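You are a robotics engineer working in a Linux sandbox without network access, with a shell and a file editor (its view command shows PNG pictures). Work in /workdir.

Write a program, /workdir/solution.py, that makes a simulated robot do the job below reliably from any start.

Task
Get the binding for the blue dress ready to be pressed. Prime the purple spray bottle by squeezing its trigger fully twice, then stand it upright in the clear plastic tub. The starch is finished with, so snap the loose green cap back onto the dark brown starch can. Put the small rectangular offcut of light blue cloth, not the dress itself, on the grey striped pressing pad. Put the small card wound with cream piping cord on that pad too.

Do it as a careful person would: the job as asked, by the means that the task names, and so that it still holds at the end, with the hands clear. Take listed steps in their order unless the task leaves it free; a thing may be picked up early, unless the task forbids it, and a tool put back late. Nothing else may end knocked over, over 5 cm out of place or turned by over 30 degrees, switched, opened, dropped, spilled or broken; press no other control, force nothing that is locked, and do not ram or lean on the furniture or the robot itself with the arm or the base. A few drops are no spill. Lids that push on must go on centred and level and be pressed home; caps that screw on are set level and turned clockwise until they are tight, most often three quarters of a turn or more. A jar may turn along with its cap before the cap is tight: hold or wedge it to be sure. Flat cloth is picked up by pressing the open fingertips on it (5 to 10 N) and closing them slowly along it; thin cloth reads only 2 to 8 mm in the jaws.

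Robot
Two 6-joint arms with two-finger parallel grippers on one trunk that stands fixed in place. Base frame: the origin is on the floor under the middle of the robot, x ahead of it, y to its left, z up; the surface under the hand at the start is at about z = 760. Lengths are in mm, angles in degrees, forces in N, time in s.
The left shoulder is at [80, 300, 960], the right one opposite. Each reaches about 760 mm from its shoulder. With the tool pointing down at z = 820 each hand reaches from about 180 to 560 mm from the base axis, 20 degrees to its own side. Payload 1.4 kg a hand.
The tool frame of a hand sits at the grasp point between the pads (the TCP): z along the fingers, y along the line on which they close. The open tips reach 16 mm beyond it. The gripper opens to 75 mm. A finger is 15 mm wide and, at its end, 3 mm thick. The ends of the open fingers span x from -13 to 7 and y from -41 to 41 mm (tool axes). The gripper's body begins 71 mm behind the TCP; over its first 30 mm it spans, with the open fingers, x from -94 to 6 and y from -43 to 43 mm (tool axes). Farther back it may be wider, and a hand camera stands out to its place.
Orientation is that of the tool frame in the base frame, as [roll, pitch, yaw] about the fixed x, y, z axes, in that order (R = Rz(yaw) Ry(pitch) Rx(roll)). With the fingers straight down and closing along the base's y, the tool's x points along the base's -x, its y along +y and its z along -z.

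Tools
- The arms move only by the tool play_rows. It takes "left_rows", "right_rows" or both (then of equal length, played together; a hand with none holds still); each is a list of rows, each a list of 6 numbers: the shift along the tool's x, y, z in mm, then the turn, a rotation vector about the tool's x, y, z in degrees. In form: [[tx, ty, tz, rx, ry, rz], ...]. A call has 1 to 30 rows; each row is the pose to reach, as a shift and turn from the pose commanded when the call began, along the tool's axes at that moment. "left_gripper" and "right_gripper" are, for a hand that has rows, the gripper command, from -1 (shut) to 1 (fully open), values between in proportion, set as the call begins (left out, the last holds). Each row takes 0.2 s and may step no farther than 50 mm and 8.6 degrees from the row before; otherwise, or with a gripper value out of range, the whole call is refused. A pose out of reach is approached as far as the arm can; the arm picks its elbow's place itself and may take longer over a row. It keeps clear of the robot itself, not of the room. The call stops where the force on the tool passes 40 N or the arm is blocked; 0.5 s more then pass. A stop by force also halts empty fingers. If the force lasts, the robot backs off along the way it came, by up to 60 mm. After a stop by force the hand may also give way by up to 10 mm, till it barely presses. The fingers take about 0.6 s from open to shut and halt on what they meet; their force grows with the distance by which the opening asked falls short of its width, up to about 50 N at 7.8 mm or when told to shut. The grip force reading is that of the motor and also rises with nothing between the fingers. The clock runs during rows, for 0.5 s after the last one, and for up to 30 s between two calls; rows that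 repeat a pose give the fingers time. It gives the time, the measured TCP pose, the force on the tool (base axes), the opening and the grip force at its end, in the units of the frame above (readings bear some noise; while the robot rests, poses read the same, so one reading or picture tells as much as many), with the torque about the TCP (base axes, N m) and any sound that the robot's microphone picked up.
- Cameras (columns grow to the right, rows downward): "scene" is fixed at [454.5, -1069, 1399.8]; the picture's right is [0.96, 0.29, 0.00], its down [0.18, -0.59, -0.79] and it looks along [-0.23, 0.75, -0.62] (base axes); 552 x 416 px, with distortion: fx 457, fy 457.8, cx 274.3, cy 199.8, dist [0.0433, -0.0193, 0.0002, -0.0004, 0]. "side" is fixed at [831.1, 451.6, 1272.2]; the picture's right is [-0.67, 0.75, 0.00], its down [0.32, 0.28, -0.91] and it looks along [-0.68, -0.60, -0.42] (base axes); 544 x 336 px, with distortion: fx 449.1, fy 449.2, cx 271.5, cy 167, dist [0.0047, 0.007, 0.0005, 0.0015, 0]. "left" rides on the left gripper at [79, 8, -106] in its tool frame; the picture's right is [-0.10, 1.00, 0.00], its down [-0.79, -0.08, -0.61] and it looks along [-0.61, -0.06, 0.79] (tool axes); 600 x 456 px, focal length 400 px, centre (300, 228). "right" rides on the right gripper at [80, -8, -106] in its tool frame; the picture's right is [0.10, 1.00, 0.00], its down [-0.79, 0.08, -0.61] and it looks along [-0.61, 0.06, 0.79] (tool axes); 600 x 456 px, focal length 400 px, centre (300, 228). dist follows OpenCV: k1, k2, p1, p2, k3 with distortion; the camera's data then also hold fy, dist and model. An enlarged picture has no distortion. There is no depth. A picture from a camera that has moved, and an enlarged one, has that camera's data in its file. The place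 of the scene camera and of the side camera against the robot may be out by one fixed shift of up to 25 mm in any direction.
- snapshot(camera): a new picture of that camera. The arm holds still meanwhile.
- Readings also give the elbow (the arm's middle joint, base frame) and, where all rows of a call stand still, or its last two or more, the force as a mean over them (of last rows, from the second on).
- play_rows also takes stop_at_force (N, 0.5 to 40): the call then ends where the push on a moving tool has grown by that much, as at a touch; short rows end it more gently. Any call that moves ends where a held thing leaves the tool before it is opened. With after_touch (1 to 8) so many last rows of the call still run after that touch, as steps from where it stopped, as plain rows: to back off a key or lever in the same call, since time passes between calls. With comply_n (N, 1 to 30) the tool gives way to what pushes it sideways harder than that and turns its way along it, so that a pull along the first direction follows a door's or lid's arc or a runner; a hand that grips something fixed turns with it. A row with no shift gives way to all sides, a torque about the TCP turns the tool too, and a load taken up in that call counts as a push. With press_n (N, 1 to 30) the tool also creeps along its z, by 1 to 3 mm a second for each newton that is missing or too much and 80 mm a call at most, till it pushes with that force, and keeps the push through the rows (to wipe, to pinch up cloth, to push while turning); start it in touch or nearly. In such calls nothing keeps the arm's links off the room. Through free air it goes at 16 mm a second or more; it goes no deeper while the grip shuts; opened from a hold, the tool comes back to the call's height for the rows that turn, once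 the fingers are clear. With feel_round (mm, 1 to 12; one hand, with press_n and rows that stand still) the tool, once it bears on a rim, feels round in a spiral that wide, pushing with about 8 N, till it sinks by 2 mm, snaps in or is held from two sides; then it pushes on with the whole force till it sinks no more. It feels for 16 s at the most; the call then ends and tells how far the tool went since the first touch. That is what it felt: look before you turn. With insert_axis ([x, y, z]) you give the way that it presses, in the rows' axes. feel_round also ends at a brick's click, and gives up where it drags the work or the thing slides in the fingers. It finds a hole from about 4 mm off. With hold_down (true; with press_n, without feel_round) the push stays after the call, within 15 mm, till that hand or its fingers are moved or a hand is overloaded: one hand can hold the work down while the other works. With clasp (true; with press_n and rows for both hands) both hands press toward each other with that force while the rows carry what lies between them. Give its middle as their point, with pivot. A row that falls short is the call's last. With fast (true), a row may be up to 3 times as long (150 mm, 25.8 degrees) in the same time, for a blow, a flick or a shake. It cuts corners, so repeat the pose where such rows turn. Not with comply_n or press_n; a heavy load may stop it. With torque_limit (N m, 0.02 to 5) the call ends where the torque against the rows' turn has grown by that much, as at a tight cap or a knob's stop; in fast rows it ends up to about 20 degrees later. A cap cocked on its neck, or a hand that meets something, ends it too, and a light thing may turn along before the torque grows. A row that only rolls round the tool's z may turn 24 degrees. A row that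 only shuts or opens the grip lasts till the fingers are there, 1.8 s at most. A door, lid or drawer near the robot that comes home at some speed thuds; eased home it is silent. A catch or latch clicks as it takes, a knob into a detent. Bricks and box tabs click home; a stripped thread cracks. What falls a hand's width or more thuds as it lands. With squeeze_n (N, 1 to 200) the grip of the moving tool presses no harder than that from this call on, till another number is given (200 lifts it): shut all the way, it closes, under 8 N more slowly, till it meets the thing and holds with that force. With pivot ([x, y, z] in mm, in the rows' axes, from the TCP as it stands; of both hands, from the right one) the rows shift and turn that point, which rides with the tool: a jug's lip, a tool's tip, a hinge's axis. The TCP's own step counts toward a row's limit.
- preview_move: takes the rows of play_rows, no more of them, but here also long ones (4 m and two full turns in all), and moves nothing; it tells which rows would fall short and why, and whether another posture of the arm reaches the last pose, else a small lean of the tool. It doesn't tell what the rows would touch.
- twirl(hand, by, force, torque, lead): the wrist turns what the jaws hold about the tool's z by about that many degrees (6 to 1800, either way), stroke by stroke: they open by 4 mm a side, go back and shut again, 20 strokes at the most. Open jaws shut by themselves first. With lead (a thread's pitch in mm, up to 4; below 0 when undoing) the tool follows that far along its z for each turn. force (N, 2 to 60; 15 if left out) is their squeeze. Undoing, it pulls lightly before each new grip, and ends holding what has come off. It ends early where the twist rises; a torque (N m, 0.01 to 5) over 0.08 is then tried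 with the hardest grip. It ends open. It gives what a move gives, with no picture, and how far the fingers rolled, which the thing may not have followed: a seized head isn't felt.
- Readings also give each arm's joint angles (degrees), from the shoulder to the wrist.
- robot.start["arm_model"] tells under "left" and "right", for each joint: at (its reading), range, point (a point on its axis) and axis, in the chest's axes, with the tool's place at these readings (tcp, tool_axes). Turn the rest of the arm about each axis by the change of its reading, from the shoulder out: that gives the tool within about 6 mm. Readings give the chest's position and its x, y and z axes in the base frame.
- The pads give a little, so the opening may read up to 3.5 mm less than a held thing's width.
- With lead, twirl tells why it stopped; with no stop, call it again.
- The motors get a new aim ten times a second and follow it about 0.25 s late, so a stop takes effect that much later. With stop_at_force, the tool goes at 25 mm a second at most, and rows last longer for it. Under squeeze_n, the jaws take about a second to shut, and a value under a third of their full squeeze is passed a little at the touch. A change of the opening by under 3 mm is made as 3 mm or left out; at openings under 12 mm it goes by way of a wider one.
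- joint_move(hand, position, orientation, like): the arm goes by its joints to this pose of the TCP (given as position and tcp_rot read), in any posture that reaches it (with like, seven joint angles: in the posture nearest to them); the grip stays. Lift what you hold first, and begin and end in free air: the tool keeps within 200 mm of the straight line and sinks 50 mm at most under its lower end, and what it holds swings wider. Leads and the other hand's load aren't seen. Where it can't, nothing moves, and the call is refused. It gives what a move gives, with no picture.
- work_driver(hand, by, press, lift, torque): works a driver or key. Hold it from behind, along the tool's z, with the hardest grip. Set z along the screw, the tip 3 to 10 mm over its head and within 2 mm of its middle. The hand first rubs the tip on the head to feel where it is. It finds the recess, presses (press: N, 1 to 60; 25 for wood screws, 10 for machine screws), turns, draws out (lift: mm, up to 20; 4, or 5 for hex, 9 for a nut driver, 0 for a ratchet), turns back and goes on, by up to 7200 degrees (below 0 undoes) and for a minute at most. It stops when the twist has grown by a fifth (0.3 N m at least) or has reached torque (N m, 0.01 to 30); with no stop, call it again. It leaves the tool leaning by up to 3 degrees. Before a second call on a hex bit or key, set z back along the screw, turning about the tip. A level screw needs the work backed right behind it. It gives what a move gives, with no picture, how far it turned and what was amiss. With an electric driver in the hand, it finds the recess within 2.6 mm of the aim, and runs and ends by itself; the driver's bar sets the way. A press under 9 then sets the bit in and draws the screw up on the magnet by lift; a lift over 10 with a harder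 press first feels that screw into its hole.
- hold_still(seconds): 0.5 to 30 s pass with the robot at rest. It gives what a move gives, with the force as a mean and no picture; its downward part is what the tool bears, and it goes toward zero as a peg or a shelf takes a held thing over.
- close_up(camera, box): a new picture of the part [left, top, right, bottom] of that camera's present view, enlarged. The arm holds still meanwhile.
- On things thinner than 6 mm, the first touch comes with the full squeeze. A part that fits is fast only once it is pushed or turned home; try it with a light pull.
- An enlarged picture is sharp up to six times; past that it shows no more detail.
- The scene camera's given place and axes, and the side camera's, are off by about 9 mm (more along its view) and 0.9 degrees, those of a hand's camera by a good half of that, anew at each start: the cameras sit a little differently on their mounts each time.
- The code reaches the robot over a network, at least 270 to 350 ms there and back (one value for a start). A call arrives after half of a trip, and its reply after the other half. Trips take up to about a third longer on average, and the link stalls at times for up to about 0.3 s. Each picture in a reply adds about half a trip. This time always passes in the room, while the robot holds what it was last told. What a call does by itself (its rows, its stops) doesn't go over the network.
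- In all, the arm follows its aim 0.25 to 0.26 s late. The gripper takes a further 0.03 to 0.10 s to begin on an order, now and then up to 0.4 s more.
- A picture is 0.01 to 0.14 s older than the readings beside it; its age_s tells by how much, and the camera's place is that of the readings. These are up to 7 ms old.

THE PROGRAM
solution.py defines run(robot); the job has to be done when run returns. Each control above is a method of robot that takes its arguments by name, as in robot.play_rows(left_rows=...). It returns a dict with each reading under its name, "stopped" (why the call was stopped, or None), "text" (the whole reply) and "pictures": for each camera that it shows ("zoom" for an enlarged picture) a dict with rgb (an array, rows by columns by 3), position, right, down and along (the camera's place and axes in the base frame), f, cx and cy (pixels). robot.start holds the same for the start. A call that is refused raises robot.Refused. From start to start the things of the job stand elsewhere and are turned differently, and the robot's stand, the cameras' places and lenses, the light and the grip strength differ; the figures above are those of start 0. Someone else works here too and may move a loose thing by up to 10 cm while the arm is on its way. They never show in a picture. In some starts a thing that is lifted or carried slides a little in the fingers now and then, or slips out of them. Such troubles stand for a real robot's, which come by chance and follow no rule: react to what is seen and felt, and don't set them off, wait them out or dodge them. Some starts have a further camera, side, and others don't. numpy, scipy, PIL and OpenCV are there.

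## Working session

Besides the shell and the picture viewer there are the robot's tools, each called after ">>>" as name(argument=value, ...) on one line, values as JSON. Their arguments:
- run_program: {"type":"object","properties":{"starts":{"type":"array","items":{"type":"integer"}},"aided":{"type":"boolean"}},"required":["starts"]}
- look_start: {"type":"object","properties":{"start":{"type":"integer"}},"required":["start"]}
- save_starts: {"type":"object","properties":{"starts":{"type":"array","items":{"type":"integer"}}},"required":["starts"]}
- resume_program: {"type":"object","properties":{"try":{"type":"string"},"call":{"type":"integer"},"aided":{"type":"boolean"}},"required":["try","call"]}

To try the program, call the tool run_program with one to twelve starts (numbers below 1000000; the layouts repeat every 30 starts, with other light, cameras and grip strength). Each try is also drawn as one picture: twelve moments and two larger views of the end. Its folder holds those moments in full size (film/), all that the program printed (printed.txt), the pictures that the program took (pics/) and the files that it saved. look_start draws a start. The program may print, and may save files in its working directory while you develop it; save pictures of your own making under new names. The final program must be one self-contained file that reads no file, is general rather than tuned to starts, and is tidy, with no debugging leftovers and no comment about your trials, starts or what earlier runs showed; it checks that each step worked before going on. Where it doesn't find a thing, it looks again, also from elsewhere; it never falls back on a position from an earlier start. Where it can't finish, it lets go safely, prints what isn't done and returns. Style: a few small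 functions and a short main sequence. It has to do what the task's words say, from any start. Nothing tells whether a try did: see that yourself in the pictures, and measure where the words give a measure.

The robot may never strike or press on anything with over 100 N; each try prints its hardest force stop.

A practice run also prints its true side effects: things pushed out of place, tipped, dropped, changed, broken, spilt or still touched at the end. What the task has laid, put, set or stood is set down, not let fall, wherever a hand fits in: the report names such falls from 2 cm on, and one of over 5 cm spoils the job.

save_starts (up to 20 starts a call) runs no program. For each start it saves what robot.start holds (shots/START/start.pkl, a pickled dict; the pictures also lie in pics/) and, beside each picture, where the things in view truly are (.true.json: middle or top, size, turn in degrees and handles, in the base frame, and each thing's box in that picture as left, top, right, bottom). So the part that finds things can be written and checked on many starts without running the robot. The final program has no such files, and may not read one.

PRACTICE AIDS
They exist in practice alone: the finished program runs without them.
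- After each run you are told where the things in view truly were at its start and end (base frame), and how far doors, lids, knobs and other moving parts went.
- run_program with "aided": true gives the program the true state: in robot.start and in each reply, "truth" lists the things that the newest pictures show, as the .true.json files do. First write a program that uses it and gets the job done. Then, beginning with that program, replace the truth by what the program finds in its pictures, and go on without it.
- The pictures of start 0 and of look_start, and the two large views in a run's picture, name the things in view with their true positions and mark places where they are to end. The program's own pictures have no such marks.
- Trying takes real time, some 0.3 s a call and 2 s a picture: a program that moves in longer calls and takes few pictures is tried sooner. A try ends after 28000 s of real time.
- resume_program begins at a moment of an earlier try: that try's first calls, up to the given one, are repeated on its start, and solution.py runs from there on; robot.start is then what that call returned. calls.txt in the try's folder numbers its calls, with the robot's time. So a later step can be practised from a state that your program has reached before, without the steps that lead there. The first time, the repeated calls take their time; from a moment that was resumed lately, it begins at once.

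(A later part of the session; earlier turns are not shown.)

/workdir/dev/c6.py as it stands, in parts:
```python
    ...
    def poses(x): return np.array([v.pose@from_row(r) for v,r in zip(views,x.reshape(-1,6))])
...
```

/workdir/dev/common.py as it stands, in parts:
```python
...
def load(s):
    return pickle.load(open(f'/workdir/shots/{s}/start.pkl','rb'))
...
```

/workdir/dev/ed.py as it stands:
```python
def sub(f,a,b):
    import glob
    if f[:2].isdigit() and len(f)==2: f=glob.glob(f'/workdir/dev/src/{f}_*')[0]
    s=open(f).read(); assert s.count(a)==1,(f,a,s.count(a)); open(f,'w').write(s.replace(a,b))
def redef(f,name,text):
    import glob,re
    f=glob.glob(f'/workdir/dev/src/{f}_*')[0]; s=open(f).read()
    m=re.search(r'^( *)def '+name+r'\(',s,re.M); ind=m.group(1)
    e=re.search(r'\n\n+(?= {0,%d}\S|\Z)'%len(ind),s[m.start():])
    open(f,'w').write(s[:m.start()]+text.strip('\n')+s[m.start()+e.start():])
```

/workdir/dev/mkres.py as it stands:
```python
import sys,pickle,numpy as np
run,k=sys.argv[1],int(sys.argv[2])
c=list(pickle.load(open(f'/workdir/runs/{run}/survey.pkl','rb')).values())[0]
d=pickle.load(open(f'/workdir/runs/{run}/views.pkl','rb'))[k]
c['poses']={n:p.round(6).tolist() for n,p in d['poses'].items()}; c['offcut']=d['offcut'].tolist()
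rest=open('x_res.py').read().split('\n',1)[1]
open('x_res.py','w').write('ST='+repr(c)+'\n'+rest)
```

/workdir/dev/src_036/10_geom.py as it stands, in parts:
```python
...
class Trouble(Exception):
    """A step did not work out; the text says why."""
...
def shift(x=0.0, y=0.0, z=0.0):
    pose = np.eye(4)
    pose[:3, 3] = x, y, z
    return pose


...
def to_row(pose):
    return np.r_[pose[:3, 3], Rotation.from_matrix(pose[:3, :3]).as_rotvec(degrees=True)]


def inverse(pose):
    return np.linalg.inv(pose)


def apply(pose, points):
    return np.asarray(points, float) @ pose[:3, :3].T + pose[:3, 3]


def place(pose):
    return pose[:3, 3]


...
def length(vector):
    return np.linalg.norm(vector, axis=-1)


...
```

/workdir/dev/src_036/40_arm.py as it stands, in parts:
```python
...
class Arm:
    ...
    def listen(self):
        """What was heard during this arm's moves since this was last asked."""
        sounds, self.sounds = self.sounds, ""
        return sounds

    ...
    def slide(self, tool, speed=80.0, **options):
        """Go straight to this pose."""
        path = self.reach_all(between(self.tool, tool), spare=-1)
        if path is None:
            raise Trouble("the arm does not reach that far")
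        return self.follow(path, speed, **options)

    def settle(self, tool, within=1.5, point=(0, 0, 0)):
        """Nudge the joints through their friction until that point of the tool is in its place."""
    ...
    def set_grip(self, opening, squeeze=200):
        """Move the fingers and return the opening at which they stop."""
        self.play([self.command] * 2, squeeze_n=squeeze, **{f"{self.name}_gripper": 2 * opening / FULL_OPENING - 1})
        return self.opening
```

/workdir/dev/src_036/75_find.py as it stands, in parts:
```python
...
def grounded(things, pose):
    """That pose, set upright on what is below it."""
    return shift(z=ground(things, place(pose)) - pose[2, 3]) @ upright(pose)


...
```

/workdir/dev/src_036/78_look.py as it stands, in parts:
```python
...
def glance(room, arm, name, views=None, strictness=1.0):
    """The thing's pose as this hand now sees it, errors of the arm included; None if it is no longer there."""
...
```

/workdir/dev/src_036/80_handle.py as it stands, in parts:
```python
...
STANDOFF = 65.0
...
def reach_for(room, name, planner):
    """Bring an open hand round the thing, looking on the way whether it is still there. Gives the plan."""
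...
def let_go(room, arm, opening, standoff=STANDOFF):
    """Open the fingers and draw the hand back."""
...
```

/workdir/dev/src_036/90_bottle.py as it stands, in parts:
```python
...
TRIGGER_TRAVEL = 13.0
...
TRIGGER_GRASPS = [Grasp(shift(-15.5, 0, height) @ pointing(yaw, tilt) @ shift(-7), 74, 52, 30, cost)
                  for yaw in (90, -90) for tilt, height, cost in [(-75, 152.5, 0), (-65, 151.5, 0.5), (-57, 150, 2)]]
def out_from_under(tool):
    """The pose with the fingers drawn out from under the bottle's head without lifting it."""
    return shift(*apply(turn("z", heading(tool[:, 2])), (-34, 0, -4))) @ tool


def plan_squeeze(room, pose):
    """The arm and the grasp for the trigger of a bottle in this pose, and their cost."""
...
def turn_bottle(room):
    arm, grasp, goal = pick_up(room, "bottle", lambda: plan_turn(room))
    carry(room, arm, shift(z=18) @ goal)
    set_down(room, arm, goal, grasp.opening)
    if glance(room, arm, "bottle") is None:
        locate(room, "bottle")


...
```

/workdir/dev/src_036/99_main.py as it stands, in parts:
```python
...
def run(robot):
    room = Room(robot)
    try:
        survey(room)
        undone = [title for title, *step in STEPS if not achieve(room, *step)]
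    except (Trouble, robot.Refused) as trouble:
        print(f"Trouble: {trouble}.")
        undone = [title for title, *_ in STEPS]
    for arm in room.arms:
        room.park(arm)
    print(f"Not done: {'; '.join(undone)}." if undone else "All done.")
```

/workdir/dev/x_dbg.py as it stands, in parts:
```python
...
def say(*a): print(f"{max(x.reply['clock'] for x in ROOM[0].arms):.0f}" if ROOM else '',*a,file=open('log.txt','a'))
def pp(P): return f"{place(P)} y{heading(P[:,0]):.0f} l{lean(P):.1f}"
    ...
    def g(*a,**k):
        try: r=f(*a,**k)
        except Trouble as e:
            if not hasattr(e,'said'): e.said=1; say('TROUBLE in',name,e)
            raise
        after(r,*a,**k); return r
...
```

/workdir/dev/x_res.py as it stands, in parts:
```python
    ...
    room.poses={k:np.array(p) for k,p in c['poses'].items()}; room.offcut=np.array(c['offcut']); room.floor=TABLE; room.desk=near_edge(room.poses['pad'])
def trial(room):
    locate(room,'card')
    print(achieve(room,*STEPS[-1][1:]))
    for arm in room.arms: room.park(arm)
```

```bash
cd /workdir/dev; cat ed.py | head -30; python - <<'E'
from ed import *
redef('90','prime_bottle','''def release_trigger(room, arm, grasp, tool):
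    """Open the fingers and follow the bottle, which may lean on one, until it stands free; False if it never does."""
    arm.set_grip(grasp.opening, 20)
    room.poses["bottle"] = room.poses["bottle"] @ shift(-TRIGGER_TRAVEL / 2)
    for _ in range(8):
        if (seen := glance(room, arm, "bottle")) is None:
            return False
        tool = shift(*place(seen @ grasp.tool) - place(tool)) @ tool
        if (np.abs(apply(inverse(arm.tool), place(tool))) < (3, 2.5, 3)).all():
            return True
        arm.settle(tool)
    return False


def prime_bottle(room):
    def planner():
        if plan_squeeze(room, room.poses["bottle"])[2] > 16:
            turn_bottle(room)
        plan = plan_squeeze(room, room.poses["bottle"])
        if math.isinf(plan[2]):
            raise Trouble("no hand gets at the trigger")
        return plan

    arm, grasp, _ = reach_for(room, "bottle", planner)
    tool = arm.tool
    while room.squeezes < 2:
        arm.listen()
        full = abs(arm.set_grip(0, grasp.squeeze) - grasp.width) < 1.5 or "click" in arm.listen()
        room.squeezes += full
        if not (release_trigger(room, arm, grasp, tool) and full):
            break
    arm.slide(out_from_under(arm.tool), 40)
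    let_go(room, arm, grasp.opening, STANDOFF / 2)
    if room.squeezes < 2:
        raise Trouble("the trigger did not go all the way")
''')
E
cat > z3.py <<'E'
# lateral wander of the hand while it draws out from the trigger
exec(open('/workdir/dev/lib.py').read())
import os
for f in sorted(glob.glob('/workdir/runs/03[67]*/log.pkl')):
    L=pickle.load(open(f,'rb'))
    ks=[k for k,l in enumerate(L) if l['o'].get('squeeze_n')==20]
    if not ks: continue
    k=ks[-1] if len(ks)<=2 else ks[1]
    j=next(j for j in range(k+1,len(L)) if 'squeeze_n' in L[j]['o'])
    print(f.split('/')[-2],j-k-2,to_row(inverse(L[j-2]['tool'])@L[j-1]['tool']), to_row(inverse(L[k-2]['tool'])@L[k]['tool']))
E
python z3.py
```

```text
def sub(f,a,b):
    import glob
    if f[:2].isdigit() and len(f)==2: f=glob.glob(f'/workdir/dev/src/{f}_*')[0]
    s=open(f).read(); assert s.count(a)==1,(f,a,s.count(a)); open(f,'w').write(s.replace(a,b))
def redef(f,name,text):
    import glob,re
    f=glob.glob(f'/workdir/dev/src/{f}_*')[0]; s=open(f).read()
    m=re.search(r'^( *)def '+name+r'\(',s,re.M); ind=m.group(1)
    e=re.search(r'\n\n+(?= {0,%d}\S|\Z)'%len(ind),s[m.start():])
    open(f,'w').write(s[:m.start()]+text.strip('\n')+s[m.start()+e.start():])
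036_start221 3 [-17.65   1.39 -29.09  -0.12  -0.16  -0.29] [-0.46  1.83 -0.32 -0.05 -0.   -0.14]
036_start222 1 [-17.51   0.31 -28.26  -0.27   0.16  -0.02] [ 0.38 -0.58 -0.24 -0.03 -0.23  0.84]
036_start223 4 [-16.18   0.5  -28.69  -0.     0.31   0.12] [ 0.61 -0.37 -0.36 -0.45  0.21  0.2 ]
036_start224 2 [-17.2    1.29 -28.25  -0.38   0.21  -0.23] [ 0.64  0.52 -0.47 -0.2  -0.33  0.39]
036_start225 1 [-19.81   0.89 -25.56   0.19   0.19  -0.21] [-0.74 -0.97 -0.12  0.19  0.08 -0.66]
036_start226 1 [-15.92   0.74 -28.91  -0.02   0.18  -0.08] [0.17 1.42 0.27 0.03 0.39 0.22]
036_start227 3 [-16.88  -0.34 -28.16   0.13   0.1    0.06] [ 1.02  2.41 -0.32 -0.35  0.07  0.48]
036_start228 5 [-15.34   0.11 -29.27   0.02   0.24   0.25] [-0.59  1.77  0.33 -0.26  0.13  0.26]
036_start229 5 [-19.62   1.93 -24.41  -0.46  -0.06  -0.41] [-0.72  3.79  0.27 -0.44 -0.32 -0.56]
036_start230 3 [-15.23   0.6  -29.56  -0.05   0.46   0.04] [ 0.48 -1.69 -0.36 -0.01 -0.23  0.02]
036_start231 5 [-19.74   0.93 -27.67  -0.09  -0.55  -0.05] [ 0.86  1.62 -0.48 -0.13  0.1   0.34]
036_start240 0 [-21.49  -0.12 -25.74  -0.08   0.12   0.01] [ 0.3  -0.26 -0.34 -0.06  0.11 -0.03]
037_start232 1 [-16.53   0.33 -28.94  -0.25   0.16   0.02] [-0.28 -0.57  0.03  0.03 -0.12 -0.24]
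037_start233 1 [-17.36   0.63 -29.07  -0.05   0.37  -0.12] [ 0.32  0.36 -0.16 -0.18  0.03  0.18]
037_start234 2 [-16.26   0.37 -28.12  -0.04   0.05  -0.18] [-1.47 -0.62  0.38  0.1   0.51 -0.03]
037_start235 2 [-22.5    0.69 -25.04  -0.21  -0.16  -0.37] [ 1.12  0.15 -0.72 -0.26 -0.08  0.3 ]
037_start236 3 [-16.93   1.01 -28.56  -0.04  -0.22   0.12] [-0.58 -0.68  0.4   0.12  0.23 -0.34]
037_start237 4 [-17.6    0.07 -28.62  -0.05  -0.46   0.07] [ 0.39 -0.28 -0.13  0.04  0.01  0.17]
037_start238 3 [-16.7    0.79 -28.7    0.04   0.44  -0.06] [ 0.42  0.75 -0.22  0.   -0.06  0.66]
037_start239 3 [-20.09  -2.   -25.08   0.31   0.16   0.35] [-0.16  1.2  -0.06 -0.17  0.14 -0.7 ]
037_start246 1 [-17.8    2.18 -29.    -0.3   -0.5   -0.24] [-0.32 -0.48  0.13 -0.01 -0.1  -0.14]
037_start247 2 [-22.04   1.14 -25.33  -0.28  -0.27  -0.27] [-0.1  -0.14 -0.22  0.08  0.07 -0.28]
037_start248 1 [-18.4    1.63 -28.58  -0.28  -0.33   0.07] [ 0.34 -1.04 -0.11  0.1   0.01  0.09]
037_start249 3 [-18.34   1.22 -27.35  -0.16  -0.57   0.05] [ 0.95  0.44 -0.95 -0.1  -0.39 -0.62]
```

```bash
cd /workdir/dev; python - <<'E'
from ed import *
sub('90','''        if (np.abs(apply(inverse(arm.tool), place(tool))) < (3, 2.5, 3)).all():
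            return True
        arm.settle(tool)
''','''        if (np.abs(apply(inverse(arm.tool), place(tool))) < (3, 2, 3)).all():
            return True
        with contextlib.suppress(Trouble):
            arm.settle(tool)
''')
sub('99','f"Not done: {','f"Not done or not confirmed: {')
E
python mk.py x_dbg.py; awk 'length>120' src/*.py; cat mk.py
```

```text
import sys,glob,pickle,numpy as np
src=''.join(open(f).read() for f in sorted(glob.glob('/workdir/dev/src/*.py')))
args=[a for a in sys.argv[1:] if a!='cache']
if args:
    C={}
    if 'cache' in sys.argv:
        for f in sorted(glob.glob('/workdir/runs/*/survey.pkl')):
            if f.split('/')[-2][:3]>'014': C.update(pickle.load(open(f,'rb')))
    src+='\nCAL='+repr(C)+'\n'+''.join(open('/workdir/dev/'+f).read() for f in args)
open('/workdir/solution.py','w').write(src.rstrip()+'\n'); compile(src,'s','exec')
```

>>> run_program(starts=[272])

```text
start 272: the program ran to its end; ended at 435 s after 202 calls; force stops 0; side effects: none; picture: runs/042_start272/film.png
truly, at the start (base frame, mm): small spray bottle middle [512.0, 42.0, 861.0], turned -124.0 degrees; small spray bottle trigger middle [529.0, 66.0, 918.0], turned to -0.0 degrees (shut 0.0, open 20.0); notions tub top [460.0, 230.0, 764.0], turned -4.0 degrees; starch can middle [398.0, 1.0, 823.0], turned 113.0 degrees; blue offcut middle [655.0, -104.0, 761.0], its own corners [[568.0, -164.0, 761.0], [735.0, -159.0, 767.0], [741.0, -54.0, 760.0], [574.0, -57.0, 760.0]], 100% lying open; pressing pad top [533.0, -310.0, 781.0], turned 0.0 degrees; card of piping cord middle [447.0, -89.0, 775.0], turned -95.0 degrees; spray button middle [398.0, 1.0, 891.0], slid to -0.0 (shut 0.0, open 2.0); starch can cap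 middle [390.0, 90.0, 777.0], turned -90.0 degrees; notions tub middle [460.0, 230.0, 785.0], turned 0.0 degrees; pressing pad middle [533.0, -310.0, 772.0], turned 0.0 degrees
truly, at the end (base frame, mm): small spray bottle middle [470.0, 225.0, 865.0], turned 179.0 degrees; small spray bottle trigger middle [500.0, 224.0, 921.0], turned to -0.0 degrees (shut 0.0, open 20.0); notions tub top [460.0, 230.0, 763.0], turned -4.0 degrees; starch can middle [398.0, 1.0, 823.0], turned 114.0 degrees; blue offcut middle [573.0, -304.0, 787.0], its own corners [[511.0, -318.0, 782.0], [638.0, -340.0, 784.0], [661.0, -270.0, 781.0], [530.0, -293.0, 782.0]], 76% lying open; pressing pad top [533.0, -310.0, 781.0], turned 0.0 degrees; card of piping cord middle [462.0, -237.0, 794.0], turned -95.0 degrees; notions tub middle [460.0, 230.0, 785.0], turned 0.0 degrees; spray button middle [398.0, 1.0, 891.0], slid to -0.0 (shut 0.0, open 2.0); starch can cap middle [398.0, 1.0, 884.0], turned -76.0 degrees; pressing pad middle [533.0, -310.0, 772.0], turned 0.0 degrees
truly, parts that move: small spray bottle trigger turns from 0 (shut) to 20 (open) degrees: -0 at the start, -0 to 20 on the way, -0 at the end; spray button slides from 0 (shut) to 2 (open) mm: -0 at the start, -0 to -0 on the way, -0 at the end; bobbin cover slides from 0 (shut) to 38 (open) mm: 0 at the start, 0 to 0 on the way, 0 at the end; stitch length dial turns from 0 (shut) to 180 (open) degrees: 0 at the start, 0 to 0 on the way, 0 at the end
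All done.
```

```bash
cd /workdir/dev; sed -n '/glance left bottle/,/## prime/p' ../runs/042_start272/log.txt | head -24 | cut -c1-150; grep -n "" ../runs/042_start272/calls.txt | sed -n 54,90p | cut -d: -f2 | tr '\n' ';'
```

```text
134 v19 glance left bottle True [492.9  96.4 758.7] y-180 l0.1 0.7
139 v20 glance left bottle True [493.   96.  758.8] y180 l0.1 0.65
147    heard: click
147   grip 52.0 26.6
149 v21 glance left bottle True [497.3  96.5 758.6] y-180 l0.1 0.79
152 v22 glance left bottle True [496.9  96.  758.4] y-180 l0.1 0.77
155    heard: click
155   grip 52.2 26.2
157 v23 glance left bottle True [504.7  97.1 758.1] y-180 l0.2 0.73
160 v24 glance left bottle True [504.3  97.  757.9] y-180 l0.2 0.81
177 v26 spot bottle 2 True 0.77 [503.8  95.8 760. ] y-179 l0.0
177 ## prime_bottle True
192 v29 glance left bottle True [501.4  95.1 761.9] y-179 l0.2 0.67
198 v30 glance left bottle True [503.3  95.7 760.5] y-178 l0.2 0.48
204   grip 23.8 33.0
210 v31 hold bottle 23.8 [116.5  -0.3 140.1] [450.1 230.  840.7] y180 l1.3 0.56
210 v32 glance left tub False [458.2 229.9 760. ] y0 l0.0 0.0
223 v34 spot tub 2 True 0.81 [458.7 227.  760. ] y-1 l0.0
234 v35 hold bottle 23.8 [116.4  -0.5 140.1] [458.6 226.8 840.5] y179 l0.0 0.55
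238 v35 hold bottle 23.8 [116.4  -0.5 140.1] [460.9 226.4 765. ] y179 l0.4 
256 v37 spot bottle 2 True 0.56 [459.  224.9 764. ] y-180 l0.0
256 v37 spot tub 2 True 0.85 [458.1 230.4 760. ] y0 l0.0
256 ## stow_bottle True
256 plan cap left tilt 25 [-29.  30.  25. -74.  19.  42.] [397.2   0.3 866. ] y15 l0.0
54 126.8 s play_rows;55 131.9 s play_rows;56 134.4 s play_rows;57 134.7 s snapshot;58 136.8 s play_rows;59 139.4 s play_rows;60 139.8 s snapshot;61 141.4 s play_rows;62 142.6 s play_rows;63 143.9 s play_rows;64 145.1 s play_rows;65 147.3 s play_rows;66 148.9 s play_rows;67 149.2 s snapshot;68 150.9 s play_rows;69 152.1 s play_rows;70 152.4 s snapshot;71 155.3 s play_rows;72 156.7 s play_rows;73 157.1 s snapshot;74 158.7 s play_rows;75 159.9 s play_rows;76 160.2 s snapshot;77 162.9 s play_rows;78 164.1 s play_rows;79 165.9 s play_rows;80 168.8 s play_rows;81 169.2 s snapshot;82 175.3 s play_rows;83 177.4 s play_rows;84 177.7 s snapshot;85 180.9 s play_rows;86 181.3 s snapshot;87 183.7 s play_rows;88 184.0 s snapshot;89 190.5 s play_rows;90 192.5 s play_rows;
```

```bash
cd /workdir/dev; python mkres.py 042_start272 20; python - <<'E'
s=open('x_res.py').read()
s=s[:s.index('def trial(room)')]+'''def trial(room):
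    arm=room.arms[0]
    grasp=min(TRIGGER_GRASPS,key=lambda g:length(to_row(inverse(room.poses['bottle']@g.tool)@arm.tool)[3:]))
    room.poses['bottle']=grounded(room.poses,shift(*place(arm.tool)-place(room.poses['bottle']@grasp.tool))@room.poses['bottle'])
    say(pp(room.poses['bottle']))
    print(release_trigger(room,arm,grasp,arm.tool))
    arm.slide(out_from_under(arm.tool), 40)
    let_go(room, arm, grasp.opening, STANDOFF / 2)
    glance(room,arm,'bottle')
'''
open('x_res.py','w').write(s)
E
python mk.py x_dbg.py x_res.py
```

```text
(no output)
```

>>> resume_program(try="038_start272", call=71)

```text
start 272: the program ran to its end; ended at 183 s after 17 calls; force stops 0; side effects: none; picture: runs/043_start272/film.png
truly, at the start (base frame, mm): small spray bottle middle [512.0, 42.0, 861.0], turned -124.0 degrees; small spray bottle trigger middle [529.0, 66.0, 918.0], turned to -0.0 degrees (shut 0.0, open 20.0); notions tub top [460.0, 230.0, 764.0], turned -4.0 degrees; starch can middle [398.0, 1.0, 823.0], turned 113.0 degrees; blue offcut middle [655.0, -104.0, 761.0], its own corners [[568.0, -164.0, 761.0], [735.0, -159.0, 767.0], [741.0, -54.0, 760.0], [574.0, -57.0, 760.0]], 100% lying open; pressing pad top [533.0, -310.0, 781.0], turned 0.0 degrees; card of piping cord middle [447.0, -89.0, 775.0], turned -95.0 degrees; spray button middle [398.0, 1.0, 891.0], slid to -0.0 (shut 0.0, open 2.0); starch can cap middle [390.0, 90.0, 777.0], turned -90.0 degrees; notions tub middle [460.0, 230.0, 785.0], turned 0.0 degrees; pressing pad middle [533.0, -310.0, 772.0], turned 0.0 degrees
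truly, at the end (base frame, mm): small spray bottle middle [523.0, 97.0, 861.0], turned -175.0 degrees; small spray bottle trigger middle [553.0, 99.0, 918.0], turned to -0.0 degrees (shut 0.0, open 20.0); notions tub top [460.0, 230.0, 764.0], turned -4.0 degrees; starch can middle [398.0, 1.0, 823.0], turned 113.0 degrees; blue offcut middle [655.0, -104.0, 761.0], its own corners [[568.0, -164.0, 761.0], [735.0, -159.0, 767.0], [741.0, -54.0, 760.0], [574.0, -57.0, 760.0]], 100% lying open; pressing pad top [533.0, -310.0, 781.0], turned 0.0 degrees; card of piping cord middle [447.0, -89.0, 775.0], turned -95.0 degrees; notions tub middle [460.0, 230.0, 785.0], turned 0.0 degrees; spray button middle [398.0, 1.0, 891.0], slid to -0.0 (shut 0.0, open 2.0); starch can cap middle [390.0, 90.0, 777.0], turned -90.0 degrees; pressing pad middle [533.0, -310.0, 772.0], turned 0.0 degrees
truly, parts that move: small spray bottle trigger turns from 0 (shut) to 20 (open) degrees: -0 at the start, -0 to 20 on the way, -0 at the end; spray button slides from 0 (shut) to 2 (open) mm: -0 at the start, -0 to -0 on the way, -0 at the end
True
```

```bash
cd /workdir; cut -c1-200 runs/043_start272/log.txt
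```

```text
162 [493.4  95.9 760. ] y-180 l0.0
164 v0 glance left bottle True [510.   90.4 760.5] y176 l3.7 0.35
168 v1 glance left bottle True [511.9  95.6 759.4] y-178 l1.7 0.8
172 v2 glance left bottle True [512.8  97.2 758.5] y-175 l0.5 0.78
176 v3 glance left bottle True [512.   98.4 757.8] y-175 l0.1 0.8
182 v4 glance left bottle True [511.   99.  758.4] y-175 l0.4 0.8
182 end; cpu 3
```

```bash
cd /workdir/dev; python mk.py; python unused.py; awk 'length>120' src/*.py; cp -r src src_044; cp ../solution.py solution_044.py; wc -l ../solution.py
```

```text
long outline 27
long carrying_route 36
def run
1697 ../solution.py
```

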